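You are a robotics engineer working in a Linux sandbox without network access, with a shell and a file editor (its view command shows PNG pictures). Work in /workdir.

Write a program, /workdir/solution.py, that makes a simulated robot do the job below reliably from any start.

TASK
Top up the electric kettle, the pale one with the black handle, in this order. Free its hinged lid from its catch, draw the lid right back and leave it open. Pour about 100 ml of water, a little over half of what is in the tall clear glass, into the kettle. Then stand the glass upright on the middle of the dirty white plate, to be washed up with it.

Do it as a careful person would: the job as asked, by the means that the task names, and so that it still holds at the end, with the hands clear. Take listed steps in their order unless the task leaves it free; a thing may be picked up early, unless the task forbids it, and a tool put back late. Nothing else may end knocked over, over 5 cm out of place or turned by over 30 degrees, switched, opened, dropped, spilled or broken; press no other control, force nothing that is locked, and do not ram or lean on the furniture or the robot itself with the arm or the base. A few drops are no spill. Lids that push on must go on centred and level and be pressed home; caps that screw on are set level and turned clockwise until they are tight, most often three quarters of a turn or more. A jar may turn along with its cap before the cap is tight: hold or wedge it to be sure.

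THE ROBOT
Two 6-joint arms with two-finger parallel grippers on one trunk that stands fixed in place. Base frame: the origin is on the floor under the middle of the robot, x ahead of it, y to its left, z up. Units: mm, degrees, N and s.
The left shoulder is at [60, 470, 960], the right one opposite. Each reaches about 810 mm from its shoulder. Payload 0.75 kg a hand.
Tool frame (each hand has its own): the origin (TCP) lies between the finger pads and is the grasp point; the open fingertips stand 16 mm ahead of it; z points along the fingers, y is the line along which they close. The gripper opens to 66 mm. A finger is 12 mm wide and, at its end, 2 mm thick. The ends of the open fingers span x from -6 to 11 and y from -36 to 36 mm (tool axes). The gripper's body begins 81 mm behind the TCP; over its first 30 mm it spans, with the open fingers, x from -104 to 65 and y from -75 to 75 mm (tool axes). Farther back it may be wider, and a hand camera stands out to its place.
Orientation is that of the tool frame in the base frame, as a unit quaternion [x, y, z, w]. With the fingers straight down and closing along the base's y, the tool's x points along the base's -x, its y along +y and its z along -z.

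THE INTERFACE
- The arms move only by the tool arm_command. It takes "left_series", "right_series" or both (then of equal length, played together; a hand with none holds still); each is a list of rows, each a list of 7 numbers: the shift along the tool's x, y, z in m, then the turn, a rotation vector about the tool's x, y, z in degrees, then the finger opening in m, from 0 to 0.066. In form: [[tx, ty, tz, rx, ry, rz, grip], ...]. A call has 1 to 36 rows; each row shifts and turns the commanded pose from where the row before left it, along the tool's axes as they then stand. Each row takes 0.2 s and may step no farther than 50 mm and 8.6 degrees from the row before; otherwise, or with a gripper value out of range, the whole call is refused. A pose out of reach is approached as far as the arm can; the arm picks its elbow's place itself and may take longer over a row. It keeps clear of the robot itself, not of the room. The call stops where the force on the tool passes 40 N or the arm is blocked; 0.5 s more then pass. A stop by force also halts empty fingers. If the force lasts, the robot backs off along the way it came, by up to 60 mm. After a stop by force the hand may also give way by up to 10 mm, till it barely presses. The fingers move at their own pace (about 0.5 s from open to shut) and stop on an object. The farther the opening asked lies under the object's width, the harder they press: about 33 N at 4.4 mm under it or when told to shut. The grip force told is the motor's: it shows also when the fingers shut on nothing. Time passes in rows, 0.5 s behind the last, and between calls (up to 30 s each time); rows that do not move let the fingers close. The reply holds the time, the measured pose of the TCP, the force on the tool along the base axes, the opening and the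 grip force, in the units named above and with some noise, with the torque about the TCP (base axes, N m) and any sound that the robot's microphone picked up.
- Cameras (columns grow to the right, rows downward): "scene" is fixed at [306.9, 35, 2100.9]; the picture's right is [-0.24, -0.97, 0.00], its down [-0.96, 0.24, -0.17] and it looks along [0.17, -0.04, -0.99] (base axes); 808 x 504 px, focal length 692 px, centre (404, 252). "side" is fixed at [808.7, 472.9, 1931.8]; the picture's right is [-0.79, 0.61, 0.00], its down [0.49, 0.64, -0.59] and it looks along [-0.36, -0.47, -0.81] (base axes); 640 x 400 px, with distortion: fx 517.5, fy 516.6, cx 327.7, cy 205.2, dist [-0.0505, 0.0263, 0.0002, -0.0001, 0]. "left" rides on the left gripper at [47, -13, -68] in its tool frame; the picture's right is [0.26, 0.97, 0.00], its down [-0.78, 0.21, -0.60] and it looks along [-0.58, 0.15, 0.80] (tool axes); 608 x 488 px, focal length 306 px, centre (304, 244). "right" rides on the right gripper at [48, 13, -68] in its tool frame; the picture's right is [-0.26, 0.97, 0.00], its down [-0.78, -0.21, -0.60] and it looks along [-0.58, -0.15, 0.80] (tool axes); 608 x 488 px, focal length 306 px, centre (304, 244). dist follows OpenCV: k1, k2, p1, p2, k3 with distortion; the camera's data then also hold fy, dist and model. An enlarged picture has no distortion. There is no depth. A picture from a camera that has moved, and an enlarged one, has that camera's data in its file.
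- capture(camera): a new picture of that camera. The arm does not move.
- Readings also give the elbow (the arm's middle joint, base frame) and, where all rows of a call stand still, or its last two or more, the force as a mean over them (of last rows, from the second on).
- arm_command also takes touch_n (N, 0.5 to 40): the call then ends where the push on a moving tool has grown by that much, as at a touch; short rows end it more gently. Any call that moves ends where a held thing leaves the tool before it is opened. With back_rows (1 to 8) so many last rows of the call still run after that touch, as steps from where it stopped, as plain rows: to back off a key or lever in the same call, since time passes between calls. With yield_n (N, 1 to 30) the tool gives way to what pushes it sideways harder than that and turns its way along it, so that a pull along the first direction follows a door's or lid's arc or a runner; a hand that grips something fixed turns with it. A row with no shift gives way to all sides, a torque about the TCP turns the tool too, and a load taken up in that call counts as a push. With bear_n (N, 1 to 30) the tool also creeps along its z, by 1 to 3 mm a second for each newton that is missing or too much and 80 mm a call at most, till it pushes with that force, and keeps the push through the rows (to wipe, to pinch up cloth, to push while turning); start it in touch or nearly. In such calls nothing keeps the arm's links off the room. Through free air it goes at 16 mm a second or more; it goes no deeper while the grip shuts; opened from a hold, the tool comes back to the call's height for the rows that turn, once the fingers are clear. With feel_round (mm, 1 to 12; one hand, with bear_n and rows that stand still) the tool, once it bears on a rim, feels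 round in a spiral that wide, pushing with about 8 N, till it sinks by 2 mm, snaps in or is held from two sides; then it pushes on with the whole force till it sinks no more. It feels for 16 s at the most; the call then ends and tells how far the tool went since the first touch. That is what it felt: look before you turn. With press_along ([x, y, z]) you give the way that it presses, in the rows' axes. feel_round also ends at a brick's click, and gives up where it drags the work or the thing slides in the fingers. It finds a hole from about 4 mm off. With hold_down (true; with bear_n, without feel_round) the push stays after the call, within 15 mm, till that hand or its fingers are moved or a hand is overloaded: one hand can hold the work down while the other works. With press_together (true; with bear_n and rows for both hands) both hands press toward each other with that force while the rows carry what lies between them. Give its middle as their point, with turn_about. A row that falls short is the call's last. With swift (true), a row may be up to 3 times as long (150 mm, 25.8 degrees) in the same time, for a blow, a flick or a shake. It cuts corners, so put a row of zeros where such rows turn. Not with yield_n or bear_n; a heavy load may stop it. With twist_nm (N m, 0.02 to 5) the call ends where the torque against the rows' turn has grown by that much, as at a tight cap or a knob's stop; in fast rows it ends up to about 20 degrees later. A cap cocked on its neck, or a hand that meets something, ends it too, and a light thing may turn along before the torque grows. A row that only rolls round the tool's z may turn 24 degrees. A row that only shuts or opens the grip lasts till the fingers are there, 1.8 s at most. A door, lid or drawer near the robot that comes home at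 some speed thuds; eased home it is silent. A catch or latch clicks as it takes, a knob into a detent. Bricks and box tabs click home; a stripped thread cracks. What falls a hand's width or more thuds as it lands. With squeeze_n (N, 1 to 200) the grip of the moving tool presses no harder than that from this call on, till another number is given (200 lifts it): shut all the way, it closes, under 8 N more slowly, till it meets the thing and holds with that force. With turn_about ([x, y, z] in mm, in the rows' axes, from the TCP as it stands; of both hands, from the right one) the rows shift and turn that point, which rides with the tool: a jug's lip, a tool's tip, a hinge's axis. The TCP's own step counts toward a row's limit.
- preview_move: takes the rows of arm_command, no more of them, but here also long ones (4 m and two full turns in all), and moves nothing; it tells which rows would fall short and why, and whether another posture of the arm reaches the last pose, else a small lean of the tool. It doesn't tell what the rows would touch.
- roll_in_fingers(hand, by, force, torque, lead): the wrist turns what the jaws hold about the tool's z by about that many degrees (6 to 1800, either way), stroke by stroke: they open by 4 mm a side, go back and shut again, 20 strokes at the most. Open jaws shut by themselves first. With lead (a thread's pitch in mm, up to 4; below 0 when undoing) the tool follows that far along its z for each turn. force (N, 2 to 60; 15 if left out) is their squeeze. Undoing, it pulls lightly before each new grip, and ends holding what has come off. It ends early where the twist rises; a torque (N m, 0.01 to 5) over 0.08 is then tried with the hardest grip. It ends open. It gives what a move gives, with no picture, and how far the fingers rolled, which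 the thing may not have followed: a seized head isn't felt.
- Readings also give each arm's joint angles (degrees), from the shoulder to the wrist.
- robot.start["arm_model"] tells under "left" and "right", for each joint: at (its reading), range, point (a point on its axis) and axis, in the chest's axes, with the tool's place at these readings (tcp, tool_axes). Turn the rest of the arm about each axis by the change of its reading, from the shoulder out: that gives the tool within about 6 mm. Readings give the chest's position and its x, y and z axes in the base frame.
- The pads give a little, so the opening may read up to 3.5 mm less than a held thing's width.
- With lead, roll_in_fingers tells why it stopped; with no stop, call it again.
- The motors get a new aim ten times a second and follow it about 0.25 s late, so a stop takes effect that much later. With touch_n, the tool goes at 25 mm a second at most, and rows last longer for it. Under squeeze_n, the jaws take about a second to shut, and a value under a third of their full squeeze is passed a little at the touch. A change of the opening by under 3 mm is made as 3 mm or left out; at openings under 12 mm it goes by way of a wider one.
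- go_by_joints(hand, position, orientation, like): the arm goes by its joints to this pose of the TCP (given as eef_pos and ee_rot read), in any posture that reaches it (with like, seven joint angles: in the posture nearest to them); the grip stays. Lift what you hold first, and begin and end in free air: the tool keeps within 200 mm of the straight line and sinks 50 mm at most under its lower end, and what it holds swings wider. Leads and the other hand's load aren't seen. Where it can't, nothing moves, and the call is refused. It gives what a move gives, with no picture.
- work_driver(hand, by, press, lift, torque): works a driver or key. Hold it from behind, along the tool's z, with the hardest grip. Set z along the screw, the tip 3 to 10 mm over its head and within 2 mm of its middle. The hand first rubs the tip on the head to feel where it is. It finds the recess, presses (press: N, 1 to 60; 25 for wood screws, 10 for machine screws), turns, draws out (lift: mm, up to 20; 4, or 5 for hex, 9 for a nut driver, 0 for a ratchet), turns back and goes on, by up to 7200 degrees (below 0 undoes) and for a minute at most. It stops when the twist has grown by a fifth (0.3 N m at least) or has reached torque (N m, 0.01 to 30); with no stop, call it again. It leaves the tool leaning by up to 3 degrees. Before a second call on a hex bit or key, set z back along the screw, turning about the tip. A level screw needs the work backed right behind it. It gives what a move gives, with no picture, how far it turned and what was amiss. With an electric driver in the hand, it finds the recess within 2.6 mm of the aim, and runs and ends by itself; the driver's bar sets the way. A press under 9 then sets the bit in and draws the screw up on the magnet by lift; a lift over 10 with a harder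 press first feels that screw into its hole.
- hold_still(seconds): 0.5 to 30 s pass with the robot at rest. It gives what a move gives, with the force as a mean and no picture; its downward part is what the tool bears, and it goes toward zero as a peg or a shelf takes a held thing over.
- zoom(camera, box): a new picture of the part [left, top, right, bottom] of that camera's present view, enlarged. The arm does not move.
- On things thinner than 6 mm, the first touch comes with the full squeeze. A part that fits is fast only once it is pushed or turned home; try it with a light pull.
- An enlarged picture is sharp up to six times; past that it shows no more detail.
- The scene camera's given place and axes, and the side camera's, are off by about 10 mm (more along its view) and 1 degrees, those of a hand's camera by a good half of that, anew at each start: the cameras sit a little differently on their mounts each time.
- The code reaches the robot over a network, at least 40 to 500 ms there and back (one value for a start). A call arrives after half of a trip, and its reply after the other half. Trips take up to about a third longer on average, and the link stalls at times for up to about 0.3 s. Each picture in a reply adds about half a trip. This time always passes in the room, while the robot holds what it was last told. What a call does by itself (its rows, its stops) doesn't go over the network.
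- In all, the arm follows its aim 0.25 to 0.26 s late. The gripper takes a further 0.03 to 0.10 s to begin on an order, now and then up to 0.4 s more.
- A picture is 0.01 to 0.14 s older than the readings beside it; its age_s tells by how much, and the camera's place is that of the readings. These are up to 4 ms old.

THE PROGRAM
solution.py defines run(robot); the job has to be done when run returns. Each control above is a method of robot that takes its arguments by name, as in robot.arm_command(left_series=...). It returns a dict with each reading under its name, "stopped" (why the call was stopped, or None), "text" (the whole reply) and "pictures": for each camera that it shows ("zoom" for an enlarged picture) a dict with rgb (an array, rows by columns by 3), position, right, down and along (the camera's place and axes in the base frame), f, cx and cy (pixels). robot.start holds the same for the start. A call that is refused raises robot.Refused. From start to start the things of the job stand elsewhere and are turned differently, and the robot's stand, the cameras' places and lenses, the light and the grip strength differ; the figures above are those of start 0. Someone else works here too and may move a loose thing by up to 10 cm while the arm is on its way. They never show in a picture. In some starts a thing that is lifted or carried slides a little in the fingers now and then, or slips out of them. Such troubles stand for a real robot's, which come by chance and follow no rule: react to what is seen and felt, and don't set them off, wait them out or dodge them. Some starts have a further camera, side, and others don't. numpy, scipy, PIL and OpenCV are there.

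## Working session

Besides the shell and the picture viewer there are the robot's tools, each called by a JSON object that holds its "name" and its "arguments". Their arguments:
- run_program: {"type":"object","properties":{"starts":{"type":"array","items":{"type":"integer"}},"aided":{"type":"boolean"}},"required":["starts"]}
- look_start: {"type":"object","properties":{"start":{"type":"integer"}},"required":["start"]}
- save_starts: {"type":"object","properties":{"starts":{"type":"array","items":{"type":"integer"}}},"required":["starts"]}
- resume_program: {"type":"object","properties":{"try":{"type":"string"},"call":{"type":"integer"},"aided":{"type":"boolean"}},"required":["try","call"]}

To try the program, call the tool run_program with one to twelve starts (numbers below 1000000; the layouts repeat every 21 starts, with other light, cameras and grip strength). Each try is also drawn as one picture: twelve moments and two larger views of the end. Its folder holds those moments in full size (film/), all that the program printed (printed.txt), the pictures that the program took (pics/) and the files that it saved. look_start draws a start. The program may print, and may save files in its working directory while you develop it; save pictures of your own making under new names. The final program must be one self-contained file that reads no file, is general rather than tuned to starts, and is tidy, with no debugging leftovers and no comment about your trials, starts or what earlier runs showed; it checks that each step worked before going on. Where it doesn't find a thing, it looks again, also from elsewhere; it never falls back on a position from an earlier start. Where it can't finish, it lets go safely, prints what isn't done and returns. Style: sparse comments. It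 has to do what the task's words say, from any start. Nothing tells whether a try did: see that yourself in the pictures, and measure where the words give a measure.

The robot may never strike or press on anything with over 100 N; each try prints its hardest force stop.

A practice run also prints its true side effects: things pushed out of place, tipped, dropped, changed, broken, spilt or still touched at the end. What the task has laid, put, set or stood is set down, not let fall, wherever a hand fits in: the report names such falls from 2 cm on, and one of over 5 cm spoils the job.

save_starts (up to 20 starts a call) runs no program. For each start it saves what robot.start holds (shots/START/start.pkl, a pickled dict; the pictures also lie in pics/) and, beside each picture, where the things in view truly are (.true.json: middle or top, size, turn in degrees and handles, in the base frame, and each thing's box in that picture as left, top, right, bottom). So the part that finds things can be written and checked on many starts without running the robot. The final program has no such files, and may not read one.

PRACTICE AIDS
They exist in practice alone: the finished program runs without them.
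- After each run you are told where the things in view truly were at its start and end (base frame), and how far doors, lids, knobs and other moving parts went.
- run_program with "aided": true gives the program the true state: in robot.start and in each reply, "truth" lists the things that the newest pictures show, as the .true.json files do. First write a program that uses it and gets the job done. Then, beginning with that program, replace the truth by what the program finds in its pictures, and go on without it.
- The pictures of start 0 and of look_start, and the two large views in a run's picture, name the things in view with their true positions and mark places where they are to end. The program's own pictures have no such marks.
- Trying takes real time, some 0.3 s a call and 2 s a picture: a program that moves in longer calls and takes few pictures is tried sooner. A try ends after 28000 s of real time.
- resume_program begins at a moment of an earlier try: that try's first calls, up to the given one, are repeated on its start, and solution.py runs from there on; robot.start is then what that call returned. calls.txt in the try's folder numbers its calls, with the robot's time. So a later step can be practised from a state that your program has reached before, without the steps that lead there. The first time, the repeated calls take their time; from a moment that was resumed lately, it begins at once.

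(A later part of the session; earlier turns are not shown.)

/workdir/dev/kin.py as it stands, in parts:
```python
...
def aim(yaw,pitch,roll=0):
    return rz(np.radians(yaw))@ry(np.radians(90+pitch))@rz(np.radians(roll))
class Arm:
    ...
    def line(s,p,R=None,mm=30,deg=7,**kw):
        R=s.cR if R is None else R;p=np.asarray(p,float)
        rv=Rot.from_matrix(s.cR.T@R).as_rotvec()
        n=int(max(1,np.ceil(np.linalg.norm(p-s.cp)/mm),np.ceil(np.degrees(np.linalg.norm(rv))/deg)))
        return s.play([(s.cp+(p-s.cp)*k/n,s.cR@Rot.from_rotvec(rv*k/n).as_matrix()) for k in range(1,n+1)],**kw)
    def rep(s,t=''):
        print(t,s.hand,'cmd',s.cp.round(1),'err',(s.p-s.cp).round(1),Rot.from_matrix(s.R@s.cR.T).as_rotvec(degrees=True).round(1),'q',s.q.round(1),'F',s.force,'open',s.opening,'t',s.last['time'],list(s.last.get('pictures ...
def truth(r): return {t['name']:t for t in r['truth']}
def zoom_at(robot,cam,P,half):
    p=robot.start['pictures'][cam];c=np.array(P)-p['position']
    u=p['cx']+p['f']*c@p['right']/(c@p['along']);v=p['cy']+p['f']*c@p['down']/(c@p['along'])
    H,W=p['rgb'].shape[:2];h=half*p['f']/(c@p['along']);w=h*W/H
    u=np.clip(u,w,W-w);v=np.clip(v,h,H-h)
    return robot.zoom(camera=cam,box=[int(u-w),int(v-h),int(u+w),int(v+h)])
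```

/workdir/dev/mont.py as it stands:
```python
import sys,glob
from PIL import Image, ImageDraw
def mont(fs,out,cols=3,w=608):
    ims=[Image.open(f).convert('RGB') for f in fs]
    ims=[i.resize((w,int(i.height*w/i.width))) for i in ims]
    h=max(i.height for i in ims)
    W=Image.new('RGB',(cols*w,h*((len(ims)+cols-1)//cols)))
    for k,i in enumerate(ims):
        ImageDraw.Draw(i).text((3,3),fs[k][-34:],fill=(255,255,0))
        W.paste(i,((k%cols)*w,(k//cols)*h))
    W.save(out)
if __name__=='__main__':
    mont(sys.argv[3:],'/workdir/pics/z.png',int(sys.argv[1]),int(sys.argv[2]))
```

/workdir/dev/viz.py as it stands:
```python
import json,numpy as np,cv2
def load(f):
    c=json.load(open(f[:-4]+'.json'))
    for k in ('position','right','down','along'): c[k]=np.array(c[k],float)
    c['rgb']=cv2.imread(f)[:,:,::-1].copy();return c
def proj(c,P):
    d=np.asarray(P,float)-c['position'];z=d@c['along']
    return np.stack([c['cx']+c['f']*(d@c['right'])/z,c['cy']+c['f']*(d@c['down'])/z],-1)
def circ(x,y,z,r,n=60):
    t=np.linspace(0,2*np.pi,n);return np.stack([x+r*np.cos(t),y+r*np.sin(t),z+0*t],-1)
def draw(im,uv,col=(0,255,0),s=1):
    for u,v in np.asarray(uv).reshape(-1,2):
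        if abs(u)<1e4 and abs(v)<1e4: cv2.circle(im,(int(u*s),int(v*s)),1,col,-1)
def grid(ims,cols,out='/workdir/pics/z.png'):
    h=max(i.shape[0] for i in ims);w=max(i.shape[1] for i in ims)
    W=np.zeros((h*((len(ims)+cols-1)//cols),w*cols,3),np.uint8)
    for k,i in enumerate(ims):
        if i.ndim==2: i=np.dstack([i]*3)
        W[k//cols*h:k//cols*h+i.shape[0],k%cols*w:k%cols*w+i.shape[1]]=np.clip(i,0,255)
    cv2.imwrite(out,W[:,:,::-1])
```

{"name": "run_program", "arguments": {"starts": [0], "aided": true}}

```text
start 0: the program ran to its end; ended at 32 s after 29 calls; force stops 0; side effects: none; picture: runs/006_start0/film.png
truly, at the start (base frame, mm): kettle lid middle [582.0, 210.0, 1109.0], turned to -0.0 degrees (shut 0.0, open 82.0); tall glass middle [626.0, -21.0, 985.0], turned -46.0 degrees; electric kettle middle [588.0, 182.0, 1008.0], turned -76.0 degrees; plate top [558.0, -247.0, 916.0], turned -84.0 degrees; dinner plate middle [558.0, -247.0, 922.0], turned -84.0 degrees
truly, at the end (base frame, mm): kettle lid middle [582.0, 208.0, 1109.0], turned to -0.0 degrees (shut 0.0, open 82.0); tall glass middle [626.0, -21.0, 985.0], turned -46.0 degrees; electric kettle middle [589.0, 181.0, 1008.0], turned -75.0 degrees; plate top [558.0, -247.0, 916.0], turned -84.0 degrees; kettle switch middle [502.0, 132.0, 932.0], turned to 0.0 degrees (shut 0.0, open 14.0); dinner plate middle [558.0, -247.0, 922.0], turned -84.0 degrees; teaspoon middle [880.0, 130.0, 917.0], turned 5.0 degrees
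truly, parts that move: kettle lid turns from 0 (shut) to 82 (open) degrees: -0 at the start, -0 to 30.1 on the way, -0 at the end; kettle switch turns from 0 (shut) to 14 (open) degrees: -0 at the start, -0 to -0 on the way, 0 at the end
 0.2] q [-25.7   7.   83.8   3.4  31.2  -1.7] F [-12.6   9.2  -6.7] open 22.8 t 12.9 []
[]
6 left cmd [ 572.5  225.7 1145.1] err [-1.   2.3 -0.7] [-0.2  0.1  0.3] q [-26.7   7.9  80.9   7.   35.2  -3.1] F [-15.1   8.6  -7.9] open 22.8 t 14.1 []
[]
6 5.4 [[578.0, 222.0, 1139.0]] {'name': 'electric kettle', 'centre': [588.0, 181.0, 1008.0], 'size': [219.0, 156.0, 196.0], 'yaw': -76.0, 'tilt': 0, 'foot_top_z': [910.0, 1106.0], 'handles': [[611.0, 91.0, 1023.0]]}
9 left cmd [ 573.   223.7 1149.1] err [-1.3  2.3 -1.1] [-0.4  0.   0.2] q [-27.6   8.9  78.    9.3  39.   -3.2] F [-14.2   9.3  -8.9] open 22.8 t 15.8 []
[]
12 left cmd [ 573.5  221.6 1152.9] err [-1.4  1.8 -1.4] [-0.   0.1  0.2] q [-28.6  10.2  74.5  11.9  43.4  -3.2] F [-16.2  10.5  -8.8] open 22.8 t 17.0 []
[]
12 11.7 [[578.0, 218.0, 1147.0]] {'name': 'electric kettle', 'centre': [588.0, 181.0, 1008.0], 'size': [219.0, 156.0, 196.0], 'yaw': -76.0, 'tilt': 0, 'foot_top_z': [910.0, 1106.0], 'handles': [[611.0, 91.0, 1023.0]]}
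15 left cmd [ 574.1  219.3 1156.6] err [-1.7  1.2 -1.5] [ 0.1 -0.1  0.1] q [-29.6  11.8  70.9  14.1  47.6  -2.8] F [-17.5  11.3  -9.4] open 22.8 t 18.7 []
[]
20 left cmd [ 575.2  215.  1162.4] err [-1.7  0.7 -2. ] [0.3 0.4 0.1] q [-31.1  14.9  63.9  16.8  55.4  -1.3] F [-18.8  14.  -12.2] open 22.8 t 20.2 []
[]
20 19.9 [[580.0, 212.0, 1156.0]] {'name': 'electric kettle', 'centre': [588.0, 181.0, 1008.0], 'size': [219.0, 156.0, 196.0], 'yaw': -75.0, 'tilt': 0, 'foot_top_z': [910.0, 1106.0], 'handles': [[612.0, 91.0, 1023.0]]}
25 left cmd [ 576.3  210.2 1167.9] err [-1.3  0.3 -2.2] [0.2 0.2 0.1] q [-32.7  18.3  56.9  19.7  62.2   0.6] F [-20.1  12.9 -13.2] open 22.8 t 22.0 []
[]
30 left cmd [ 577.6  205.  1172.9] err [-1.1  0.1 -2.9] [ 0.3  0.1 -0.1] q [-34.1  22.6  48.4  22.2  69.7   3.4] F [-21.4  16.7 -15.9] open 22.8 t 23.5 []
[]
30 30.1 [[583.0, 202.0, 1166.0]] {'name': 'electric kettle', 'centre': [589.0, 181.0, 1008.0], 'size': [219.0, 156.0, 196.0], 'yaw': -75.0, 'tilt': 0, 'foot_top_z': [910.0, 1106.0], 'handles': [[613.0, 90.0, 1023.0]]}
open -0.0 [[577.0, 224.0, 1132.0]] {'name': 'electric kettle', 'centre': [589.0, 181.0, 1008.0], 'size': [219.0, 156.0, 196.0], 'yaw': -75.0, 'tilt': 0, 'foot_top_z': [910.0, 1106.0], 'handles': [[613.0, 90.0, 1023.0]]}
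later -0.0 [[577.0, 224.0, 1132.0]] {'name': 'electric kettle', 'centre': [589.0, 181.0, 1008.0], 'size': [219.0, 156.0, 196.0], 'yaw': -75.0, 'tilt': 0, 'foot_top_z': [910.0, 1106.0], 'handles': [[613.0, 90.0, 1023.0]]}
```

```bash
cd /workdir; head -12 runs/006_start0/printed.txt; python3 dev/mont.py 3 640 $(ls runs/006_start0/pics/*.png | grep -v 000_)
```

```text
 left cmd [ 532.5  247.2 1162. ] err [-2.4 -0.9  5. ] [ 0.1 -0.3 -0.1] q [-25.7  -2.4  91.6   1.3  30.6  -1.2] F [ 0.8 -0.8  8. ] open 66.1 t 4.1 []
 left cmd [ 571.7  228.9 1137. ] err [-4.   0.6 -1.8] [0.5 0.3 0. ] q [-25.6   6.   87.    1.3  27.7  -1.2] F [-15.4   6.4  -3.3] open 66.1 t 6.4 []
at -0.0 [[578.0, 225.0, 1132.0]] {'name': 'electric kettle', 'centre': [588.0, 182.0, 1008.0], 'size': [219.0, 156.0, 196.0], 'yaw': -76.0, 'tilt': 0, 'foot_top_z': [910.0, 1106.0], 'handles': [[611.0, 91.0, 1023.0]]}
 left cmd [ 571.7  228.9 1137. ] err [-0.   2.6  1. ] [ 0.2 -0.   0.3] q [-25.2   6.3  86.3   1.1  27.5  -1. ] F [-10.7   6.   -1.3] open 22.8 t 10.9 []
shut -0.0 [[577.0, 224.0, 1132.0]] {'name': 'electric kettle', 'centre': [588.0, 181.0, 1008.0], 'size': [219.0, 156.0, 196.0], 'yaw': -76.0, 'tilt': 0, 'foot_top_z': [910.0, 1106.0], 'handles': [[611.0, 91.0, 1023.0]]}
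3 left cmd [ 572.1  227.4 1141.1] err [-0.4  2.8 -0.2] [-0.3  0.2  0.2] q [-25.7   7.   83.8   3.4  31.2  -1.7] F [-12.6   9.2  -6.7] open 22.8 t 12.9 []
[]
6 left cmd [ 572.5  225.7 1145.1] err [-1.   2.3 -0.7] [-0.2  0.1  0.3] q [-26.7   7.9  80.9   7.   35.2  -3.1] F [-15.1   8.6  -7.9] open 22.8 t 14.1 []
[]
6 5.4 [[578.0, 222.0, 1139.0]] {'name': 'electric kettle', 'centre': [588.0, 181.0, 1008.0], 'size': [219.0, 156.0, 196.0], 'yaw': -76.0, 'tilt': 0, 'foot_top_z': [910.0, 1106.0], 'handles': [[611.0, 91.0, 1023.0]]}
9 left cmd [ 573.   223.7 1149.1] err [-1.3  2.3 -1.1] [-0.4  0.   0.2] q [-27.6   8.9  78.    9.3  39.   -3.2] F [-14.2   9.3  -8.9] open 22.8 t 15.8 []
[]
```

View /workdir/pics/z.png

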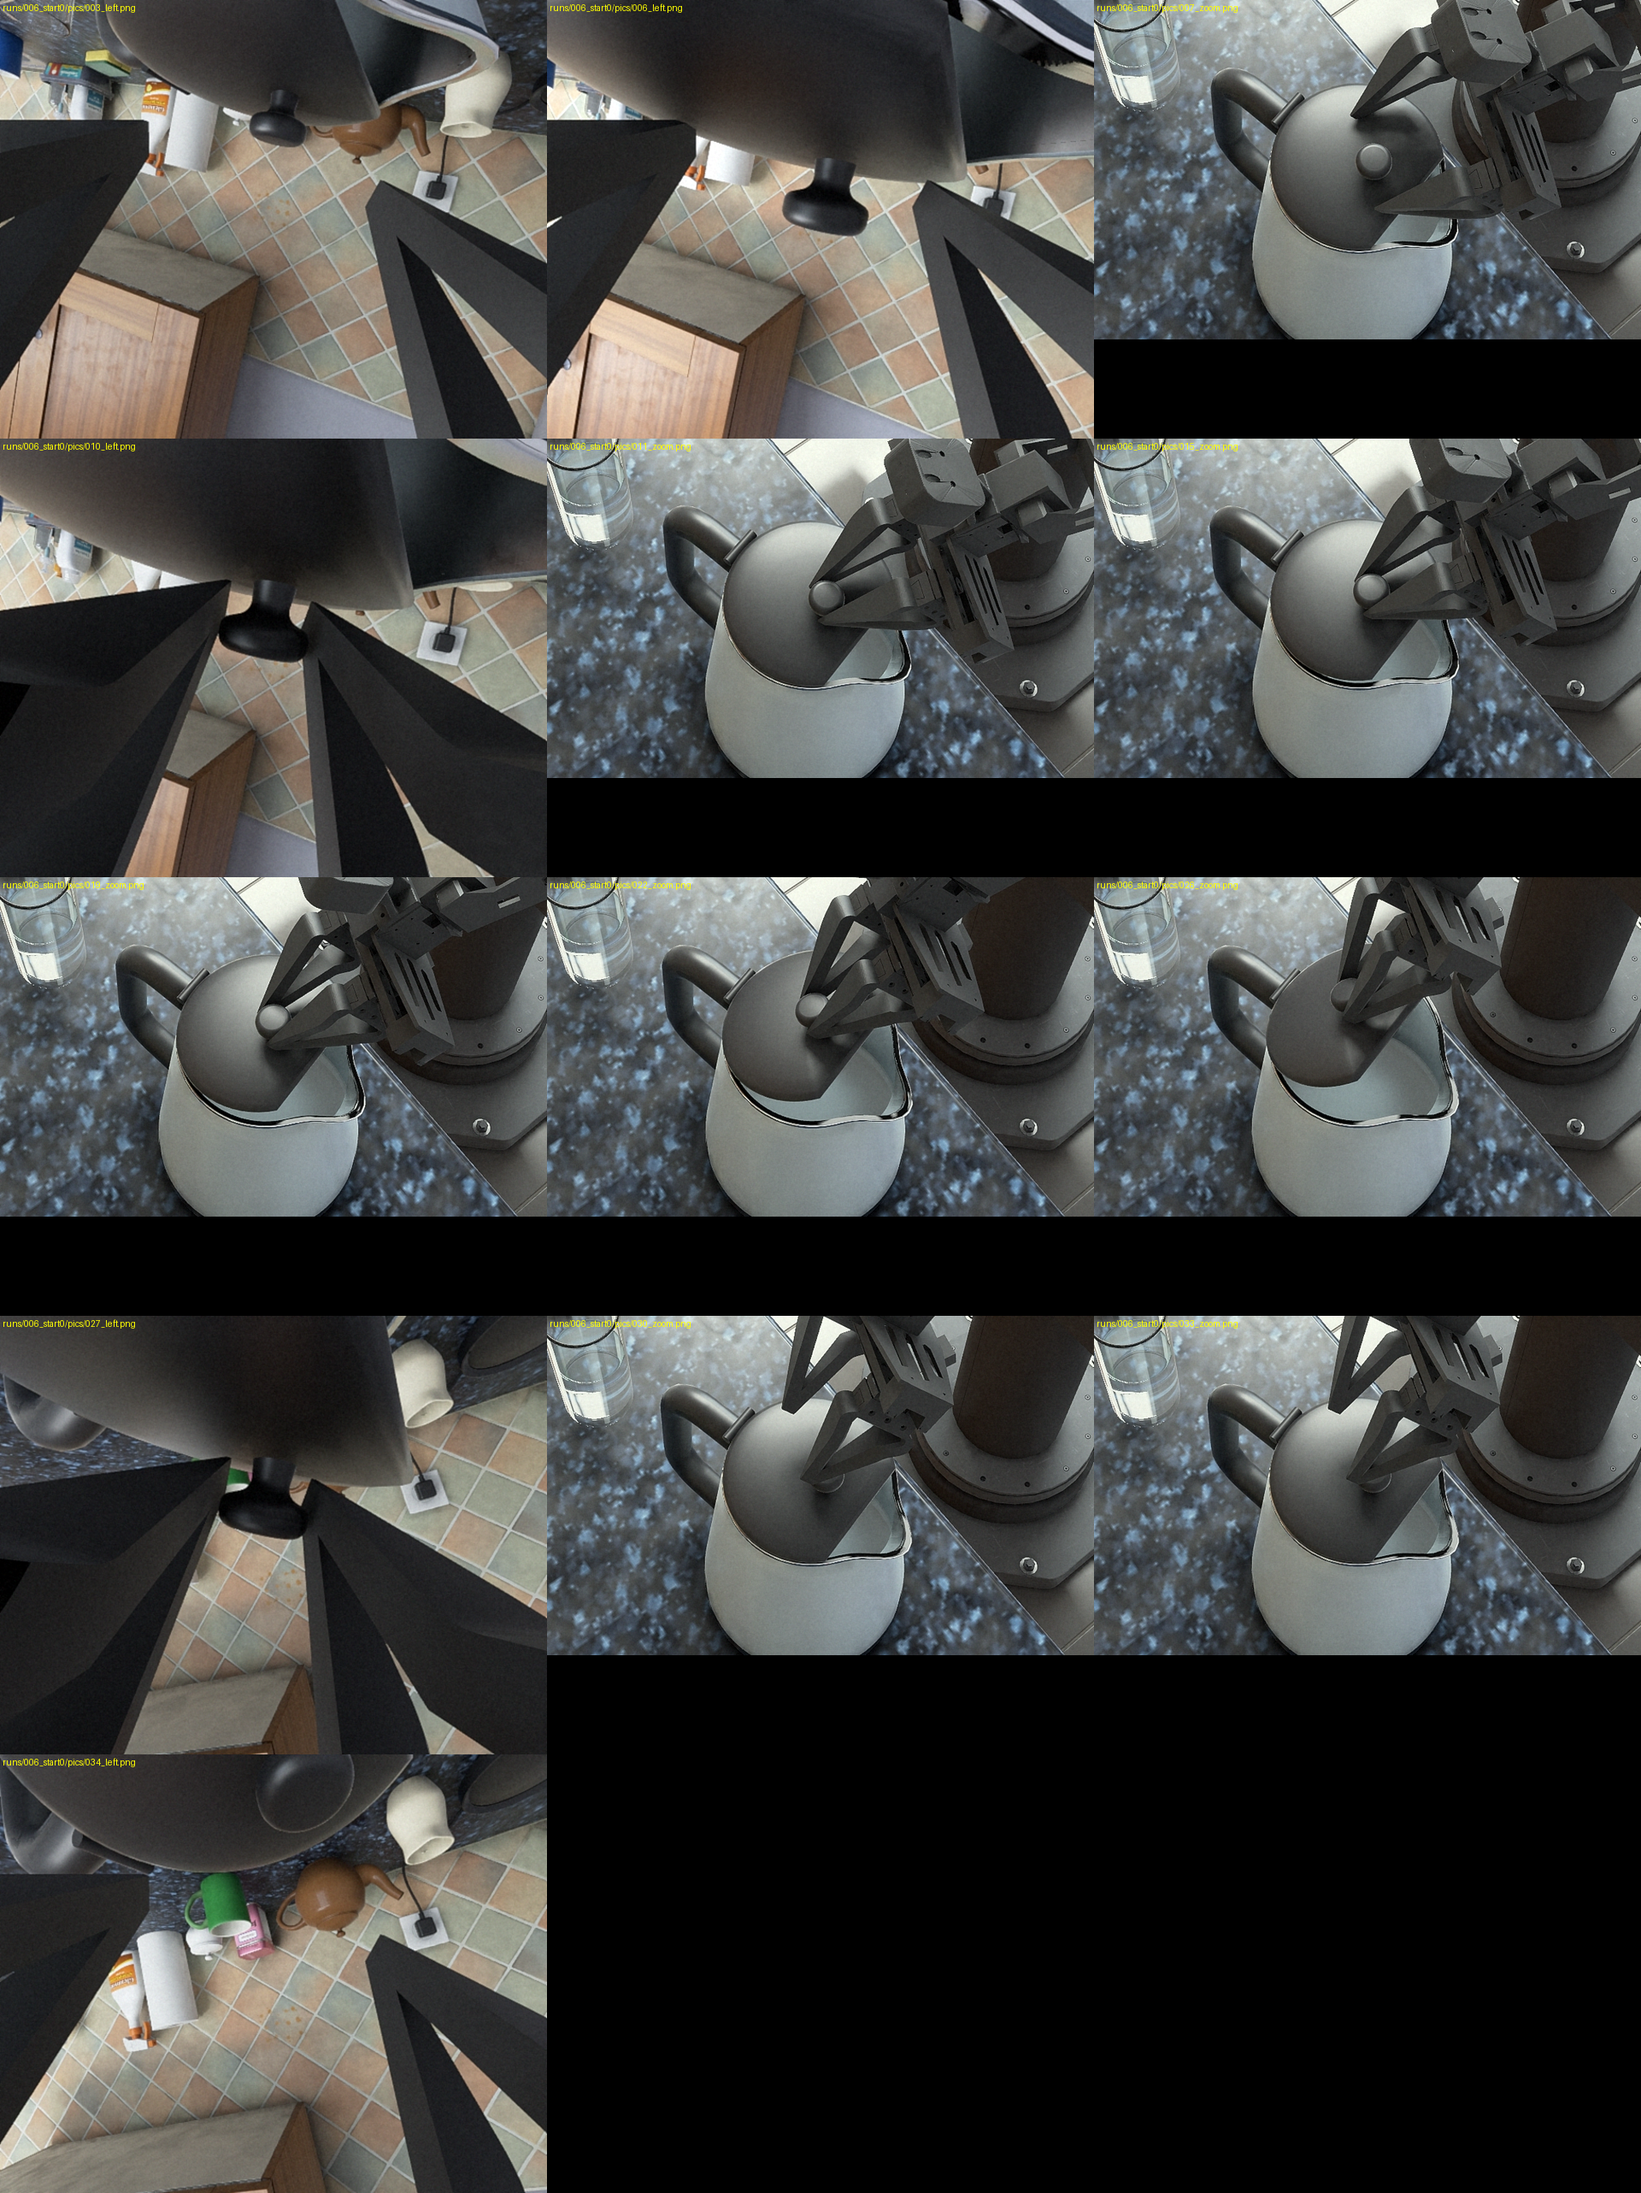

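```bash
cd /workdir/dev; cat > vp.py <<'E'
from viz import *
from scipy.spatial.transform import Rotation as Rot
S=np.sqrt(.5)
DIRS=np.array([[1,0,0],[0,1,0],[0,0,1],[0,S,S],[0,S,-S.item()]])
def axes(c): return np.stack([c['right'],c['down'],c['along']],1)
def plumb(c,dbg=None):
    g=cv2.cvtColor(c['rgb'],cv2.COLOR_RGB2GRAY)
    g=cv2.GaussianBlur(g,(0,0),.6)
    seg=cv2.createLineSegmentDetector(cv2.LSD_REFINE_STD,0.8,0.6,1.2).detect(g)[0].reshape(-1,2,2)+.5
    L=np.linalg.norm(seg[:,0]-seg[:,1],axis=1);k=L>14;seg,L=seg[k],L[k]
    ray=np.concatenate([(seg-[c['cx'],c['cy']])/c['f'],np.ones((len(seg),2,1))],2)@axes(c).T
    ray/=np.linalg.norm(ray,axis=2,keepdims=True)
    n=np.cross(ray[:,0],ray[:,1]);n/=np.linalg.norm(n,axis=1,keepdims=True)
    mid=ray.sum(1);mid/=np.linalg.norm(mid,axis=1,keepdims=True)
    sin=np.sqrt(np.maximum(1-(mid@DIRS.T)**2,.1))
    sig=np.radians(np.hypot(.25,25/L))[:,None]*sin
    J=np.cross(n[:,None],DIRS[None]);r0=n@DIRS.T
    t=np.radians(np.arange(-8,8.1,1.));G=np.stack(np.meshgrid(t,t,t),-1).reshape(-1,3)
    res=(r0[None]+np.einsum('gk,ndk->gnd',G,J))/np.hypot(sig,np.radians(.5))
    w=np.minimum(L,50)
    sc=np.exp(-.5*(res**2).min(2))@w
    E=Rot.from_rotvec(G[sc.argmax()]).as_matrix()
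    for it in range(12):
        m=n@E.T;r=m@DIRS.T/sig;d=np.abs(r).argmin(1);i=np.arange(len(n))
        r=r[i,d];A=np.cross(m,DIRS[d])/sig[i,d][:,None];w=1/(1+(r/1.5)**2)**2
        H=A.T@(A*w[:,None]);E=Rot.from_rotvec(-np.linalg.solve(H,A.T@(w*r))).as_matrix()@E
    if dbg is not None:
        for s,dd,rr in zip(seg,d,r):
            cv2.line(dbg,tuple(s[0].astype(int)),tuple(s[1].astype(int)),[(255,0,0),(0,255,0),(0,0,255),(255,255,0),(0,255,255)][dd] if abs(rr)<2 else (255,0,255),1)
    return E,np.degrees(np.sqrt(np.diag(np.linalg.inv(H)))),(np.abs(r)<2).sum(),len(r)
def fixed(c):
    E=plumb(c)[0];c=dict(c)
    for k in ('right','down','along'): c[k]=E@c[k]
    return c
if __name__=='__main__':
    import glob
    ims=[]
    for f in sorted(glob.glob('../runs/00[56]_start0/pics/*[lr][ei][fg]*.png')):
        c=load(f);im=c['rgb'].copy();E,s,a,b=plumb(c,im)
        print(f[8:],Rot.from_matrix(E).as_rotvec(degrees=True).round(2),s.round(2),a,b)
        c=fixed(c)
        for P in [circ(626,-21,910,31),circ(626,-21,1060,31),circ(578,226,1132,13),circ(582,210,1106,60),circ(582,210,910,78),circ(558,-247,935,135)]:
            draw(im,proj(c,P))
        ims.append(im[::-1,::-1])
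    grid(ims[:9],3)
E
python3 vp.py
```

```text
005_start0/pics/000_left.png [2.73 0.7  3.03] [0.08 0.08 0.11] 102 194
005_start0/pics/000_right.png [ 0.41  1.42 -2.71] [0.07 0.07 0.07] 229 367
005_start0/pics/007_right.png [ 1.23  2.81 -1.7 ] [0.09 0.19 0.17] 238 393
005_start0/pics/009_right.png [ 1.61  2.82 -1.15] [0.09 0.1  0.16] 209 350
005_start0/pics/012_right.png [ 2.04  3.02 -0.97] [0.1  0.09 0.16] 184 367
005_start0/pics/029_right.png [ 1.32  3.1  -1.09] [0.1  0.09 0.17] 147 347
005_start0/pics/033_left.png [1.   0.33 1.83] [0.08 0.17 0.23] 206 394
005_start0/pics/035_left.png [0.77 0.56 0.94] [0.08 0.16 0.2 ] 242 410
005_start0/pics/039_left.png [0.74 0.07 0.83] [0.07 0.18 0.16] 222 395
006_start0/pics/000_left.png [2.73 0.7  3.03] [0.08 0.08 0.11] 102 194
006_start0/pics/000_right.png [ 0.41  1.42 -2.71] [0.07 0.07 0.07] 229 367
006_start0/pics/003_left.png [ 0.59 -0.14  0.66] [0.07 0.16 0.19] 243 420
006_start0/pics/006_left.png [0.61 0.74 0.79] [0.08 0.15 0.17] 193 327
006_start0/pics/010_left.png [ 0.48 -0.19  0.32] [0.1  0.12 0.15] 124 220
006_start0/pics/027_left.png [ 0.7  -1.92  1.47] [0.1  0.21 0.18] 120 244
006_start0/pics/034_left.png [ 0.63 -1.01  2.19] [0.07 0.18 0.17] 252 430
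```

View /workdir/pics/z.png

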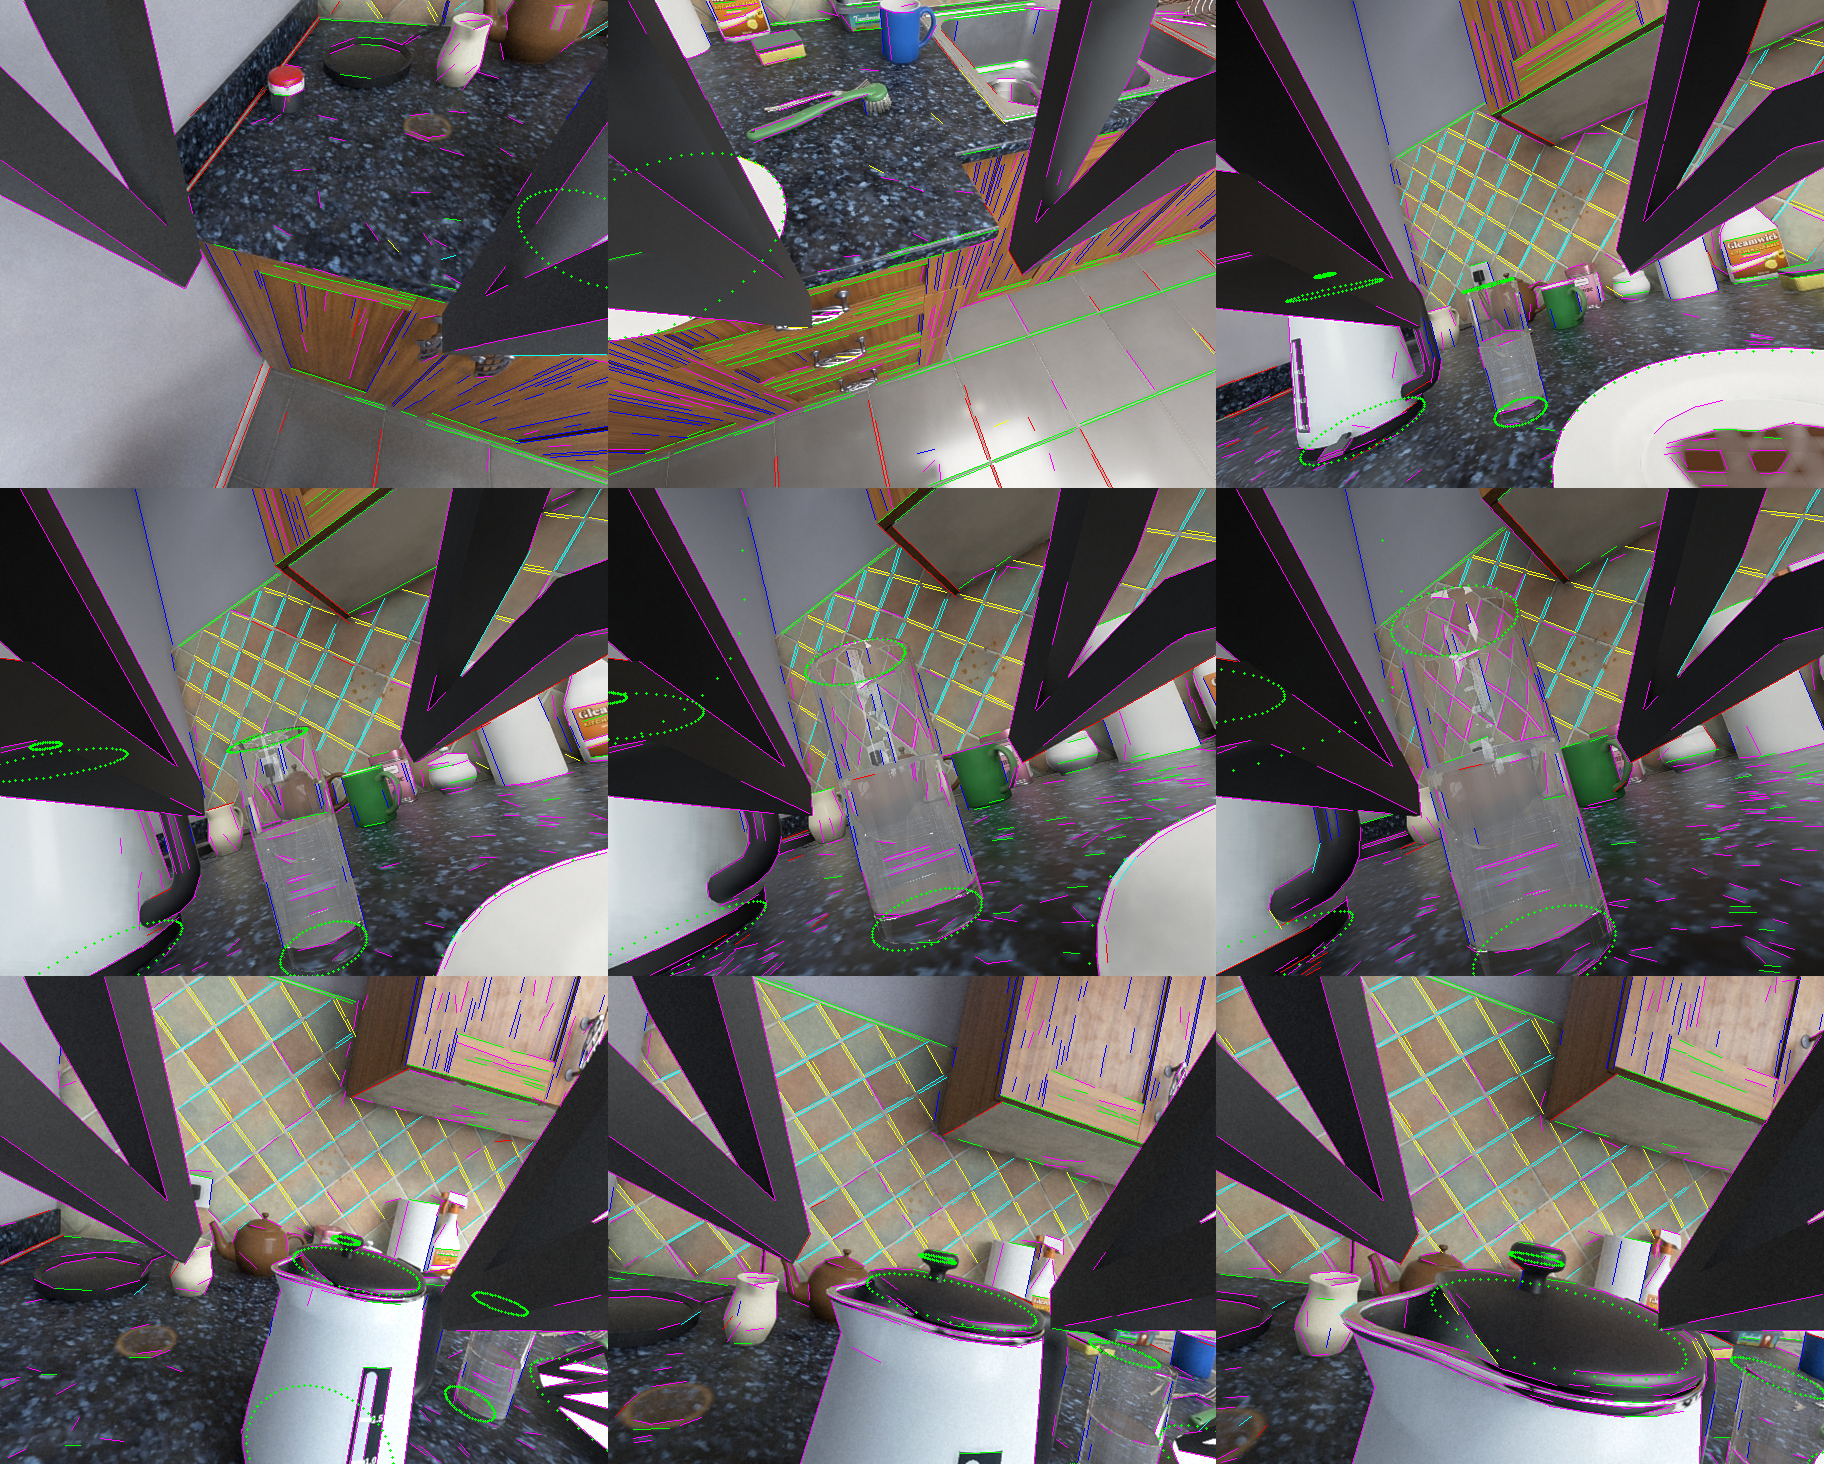

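```bash
cd /workdir/dev; cat >> kin.py <<'E'
def hzoom(robot,hand,P,half):
    p=robot.capture(camera=hand)['pictures'][hand];c=np.array(P)-p['position']
    u=p['cx']+p['f']*c@p['right']/(c@p['along']);v=p['cy']+p['f']*c@p['down']/(c@p['along'])
    H,W=p['rgb'].shape[:2];h=min(half*p['f']/(c@p['along']),H/2);w=h*W/H
    u=np.clip(u,w,W-w);v=np.clip(v,h,H-h)
    return robot.zoom(camera=hand,box=[int(u-w),int(v-h),int(u+w),int(v+h)])
E
cat > e3.py <<'E'
def run(robot):
    L=Arm(robot,'left');Rr=Arm(robot,'right');T=truth(robot.start);lid=T['kettle lid']
    k=np.array(lid['centre']);g=np.array(T['tall glass']['centre']);pl=np.array(T['dinner plate']['centre'])
    zoom_at(robot,'scene',k,110);zoom_at(robot,'scene',g+[0,0,50],90)
    def a(y): return np.array([np.cos(np.radians(y)),np.sin(np.radians(y)),0])
    L.line(k-a(-20)*220+[0,0,25],aim(-20,40));L.line(L.cp);hzoom(robot,'left',k-[0,0,80],160);hzoom(robot,'left',k,80)
    L.line(k-a(-20)*150+[0,0,50],aim(-20,60));L.line(L.cp);hzoom(robot,'left',k,80)
    L.line([330,330,1250],aim(-20,45))
    Rr.line([350,-300,1150],aim(40,45))
    Rr.line(g-a(42)*200+[0,0,60],aim(42,45));Rr.line(Rr.cp);hzoom(robot,'right',g,90)
    Rr.line(g-a(42)*130+[0,0,10],aim(42,36));Rr.line(Rr.cp);hzoom(robot,'right',g,90);hzoom(robot,'right',g-[0,0,50],40);hzoom(robot,'right',g+[0,0,50],40)
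    Rr.line(g-a(42)*200+[0,0,160],aim(42,45))
    Rr.line([400,-180,1150],aim(50,0));Rr.line(Rr.cp);Rr.rep()
    zoom_at(robot,'scene',Rr.p-Rr.R[:,2]*90,130)
    Rr.line([400,-180,1150],aim(50,0,90));Rr.line(Rr.cp);Rr.rep()
    zoom_at(robot,'scene',Rr.p-Rr.R[:,2]*90,130)
    Rr.grip=0;Rr.line([400,-180,1150],aim(50,0,170));Rr.line(Rr.cp);Rr.rep()
    zoom_at(robot,'scene',Rr.p-Rr.R[:,2]*90,130);robot.capture(camera='right')
E
cat kin.py e3.py > ../solution.py
```

```text
(no output)
```

{"name": "run_program", "arguments": {"starts": [12], "aided": true}}

```text
start 12: the program ran to its end; ended at 38 s after 37 calls; force stops 0; side effects: none; picture: runs/007_start12/film.png
truly, at the start (base frame, mm): kettle lid middle [612.0, 308.0, 1109.0], turned to -0.0 degrees (shut 0.0, open 82.0); tall glass middle [558.0, -77.0, 985.0], turned -49.0 degrees; electric kettle middle [613.0, 336.0, 1008.0], turned 90.0 degrees; plate top [530.0, -270.0, 916.0], turned -90.0 degrees; dinner plate middle [530.0, -270.0, 922.0], turned -90.0 degrees; dish brush middle [660.0, -455.0, 930.0], turned -82.0 degrees
truly, at the end (base frame, mm): kettle lid middle [612.0, 308.0, 1109.0], turned to -0.0 degrees (shut 0.0, open 82.0); tall glass middle [558.0, -77.0, 985.0], turned -49.0 degrees; electric kettle middle [613.0, 336.0, 1008.0], turned 90.0 degrees; plate top [530.0, -270.0, 916.0], turned -90.0 degrees; dinner plate middle [530.0, -270.0, 922.0], turned -90.0 degrees
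truly, parts that move: kettle lid turns from 0 (shut) to 82 (open) degrees: -0 at the start, -0 to -0 on the way, -0 at the end; kettle switch turns from 0 (shut) to 14 (open) degrees: -0 at the start, -0 to -0 on the way, -0 at the end; dial turns from 0 (shut) to 355 (open) degrees: 0 at the start, 0 to 0 on the way, 0 at the end; cutlery drawer slides from 0 (shut) to 420 (open) mm: 0 at the start, 0 to 0 on the way, 0 at the end
 right cmd [ 400. -180. 1150.] err [-1.   1.   3.5] [-0.2 -0.7  0. ] q [  33.1  -16.2  128.1  140.8   27.6 -144.8] F [0.2 1.6 6.9] open 66.0 t 27.8 []
 right cmd [ 400. -180. 1150.] err [-0.3  0.4  1.1] [-0.5 -0.4 -0.1] q [ 33.  -16.  128.3 141.   27.6 -55.1] F [ 1.3 -1.7  1.2] open 66.0 t 32.6 []
 right cmd [ 400. -180. 1150.] err [-0.4  0.4  1. ] [-0.6 -0.8 -0.1] q [ 33.  -16.  128.4 141.5  27.9  24.1] F [-2.2 -1.5  3.4] open 0.0 t 37.3 []
```

```bash
cd /workdir; ls runs/007_start12/pics/*.png; python3 dev/mont.py 3 660 $(ls runs/007_start12/pics/*zoom.png) runs/007_start12/pics/*_right.png
```

```text
runs/007_start12/pics/000_left.png
runs/007_start12/pics/000_right.png
runs/007_start12/pics/000_scene.png
runs/007_start12/pics/000_side.png
runs/007_start12/pics/001_zoom.png
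runs/007_start12/pics/002_zoom.png
runs/007_start12/pics/005_left.png
runs/007_start12/pics/006_zoom.png
runs/007_start12/pics/007_left.png
runs/007_start12/pics/009_zoom.png
runs/007_start12/pics/012_left.png
runs/007_start12/pics/013_zoom.png
runs/007_start12/pics/020_right.png
runs/007_start12/pics/021_zoom.png
runs/007_start12/pics/024_right.png
runs/007_start12/pics/025_zoom.png
runs/007_start12/pics/026_right.png
runs/007_start12/pics/027_zoom.png
runs/007_start12/pics/028_right.png
runs/007_start12/pics/030_zoom.png
runs/007_start12/pics/035_zoom.png
runs/007_start12/pics/038_zoom.png
runs/007_start12/pics/042_zoom.png
runs/007_start12/pics/043_right.png
```

View /workdir/pics/z.png

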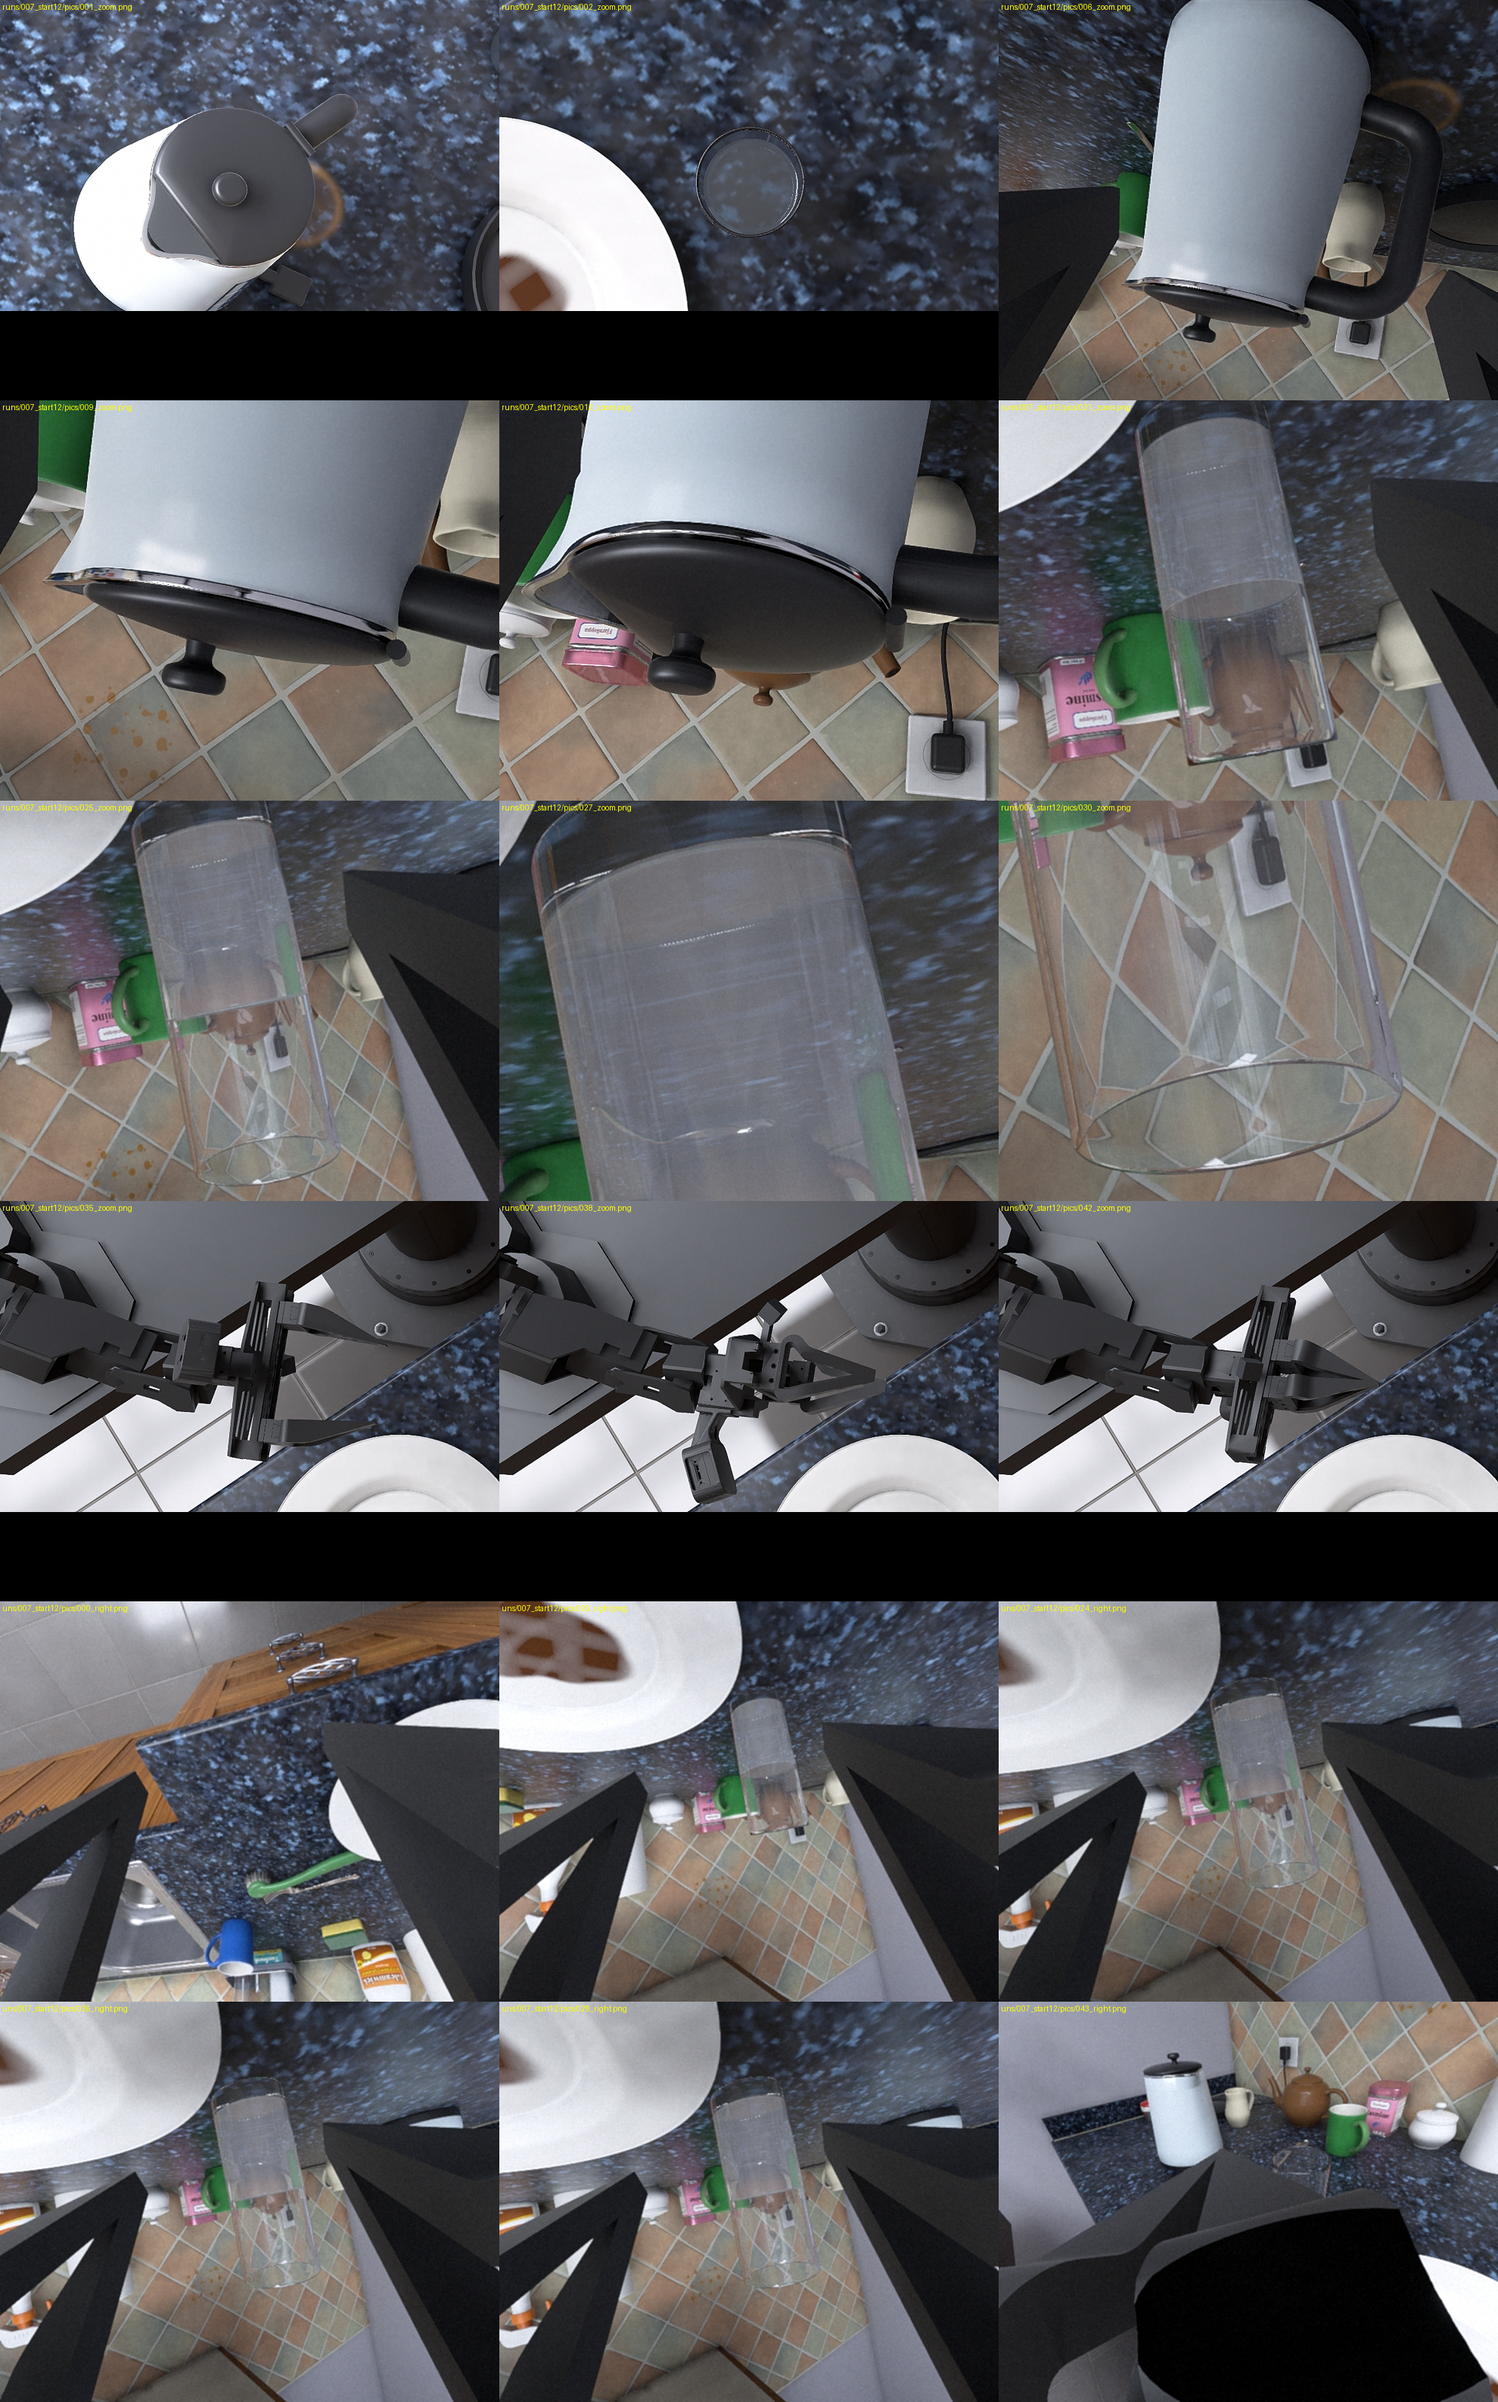

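```bash
cd /workdir/dev; cat >> viz.py <<'E'
def rect(c,o,ex,ey,x0,x1,y0,y1,s,gridmm=10):
    xs=np.arange(x0,x1,1/s);ys=np.arange(y1,y0,-1/s)
    P=np.asarray(o,float)+xs[None,:,None]*np.asarray(ex,float)+ys[:,None,None]*np.asarray(ey,float)
    uv=(proj(c,P)-.5).astype(np.float32)
    im=cv2.remap(c['rgb'],uv[...,0],uv[...,1],cv2.INTER_CUBIC)
    if gridmm:
        for x in range(int(np.ceil(x0/gridmm))*gridmm,int(x1),gridmm):
            for y in range(int(np.ceil(y0/gridmm))*gridmm,int(y1),gridmm):
                cv2.circle(im,(int((x-x0)*s),int((y1-y)*s)),2 if x%50==0 and y%50==0 else 1,(255,0,0) if x==0 or y==0 else (0,255,0),-1)
            if x%20==0: cv2.putText(im,str(x),(int((x-x0)*s)-8,12),0,.4,(255,255,0))
        for y in range(int(np.ceil(y0/20))*20,int(y1),20): cv2.putText(im,str(y),(0,int((y1-y)*s)+4),0,.4,(255,255,0))
    return im
def gam(im,g=.6): return (255*(im/255.)**g).astype(np.uint8)
E
cat > m1.py <<'E'
from vp import *
D='../runs/007_start12/pics/'
def zf(z,f):
    E=plumb(load(D+f))[0];c=load(D+z);print(Rot.from_matrix(E).as_rotvec(degrees=True))
    for k in ('right','down','along'): c[k]=E@c[k]
    c['rgb']=gam(c['rgb'],.7)
    return c
ims=[]
c=zf('006_zoom.png','005_left.png');k=np.array([612,308,910.]);print(c['position'])
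ims.append(rect(c,k,[0,1,0],[0,0,1],-100,150,-10,240,3.6))
c=zf('009_zoom.png','007_left.png')
ims.append(rect(c,k,[0,1,0],[0,0,1],-100,80,130,240,5))
c=load(D+'001_zoom.png');c['rgb']=gam(c['rgb'],.8)
ims.append(rect(c,[612,308,1106],[0,1,0],[-1,0,0],-110,140,-110,110,3.6))
c=load('../runs/004_start0/pics/001_zoom.png');a=np.radians(-76.5)
ims.append(rect(c,[582,210,1106],[np.cos(a),np.sin(a),0],[-np.sin(a),np.cos(a),0],-110,140,-110,110,3.6))
grid(ims,2)
E
python3 m1.py
```

```text
[0.82093107 0.67393397 0.24020862]
[ 324.2  399.4 1139.6]
[0.9398746  0.61124095 0.17955923]
```

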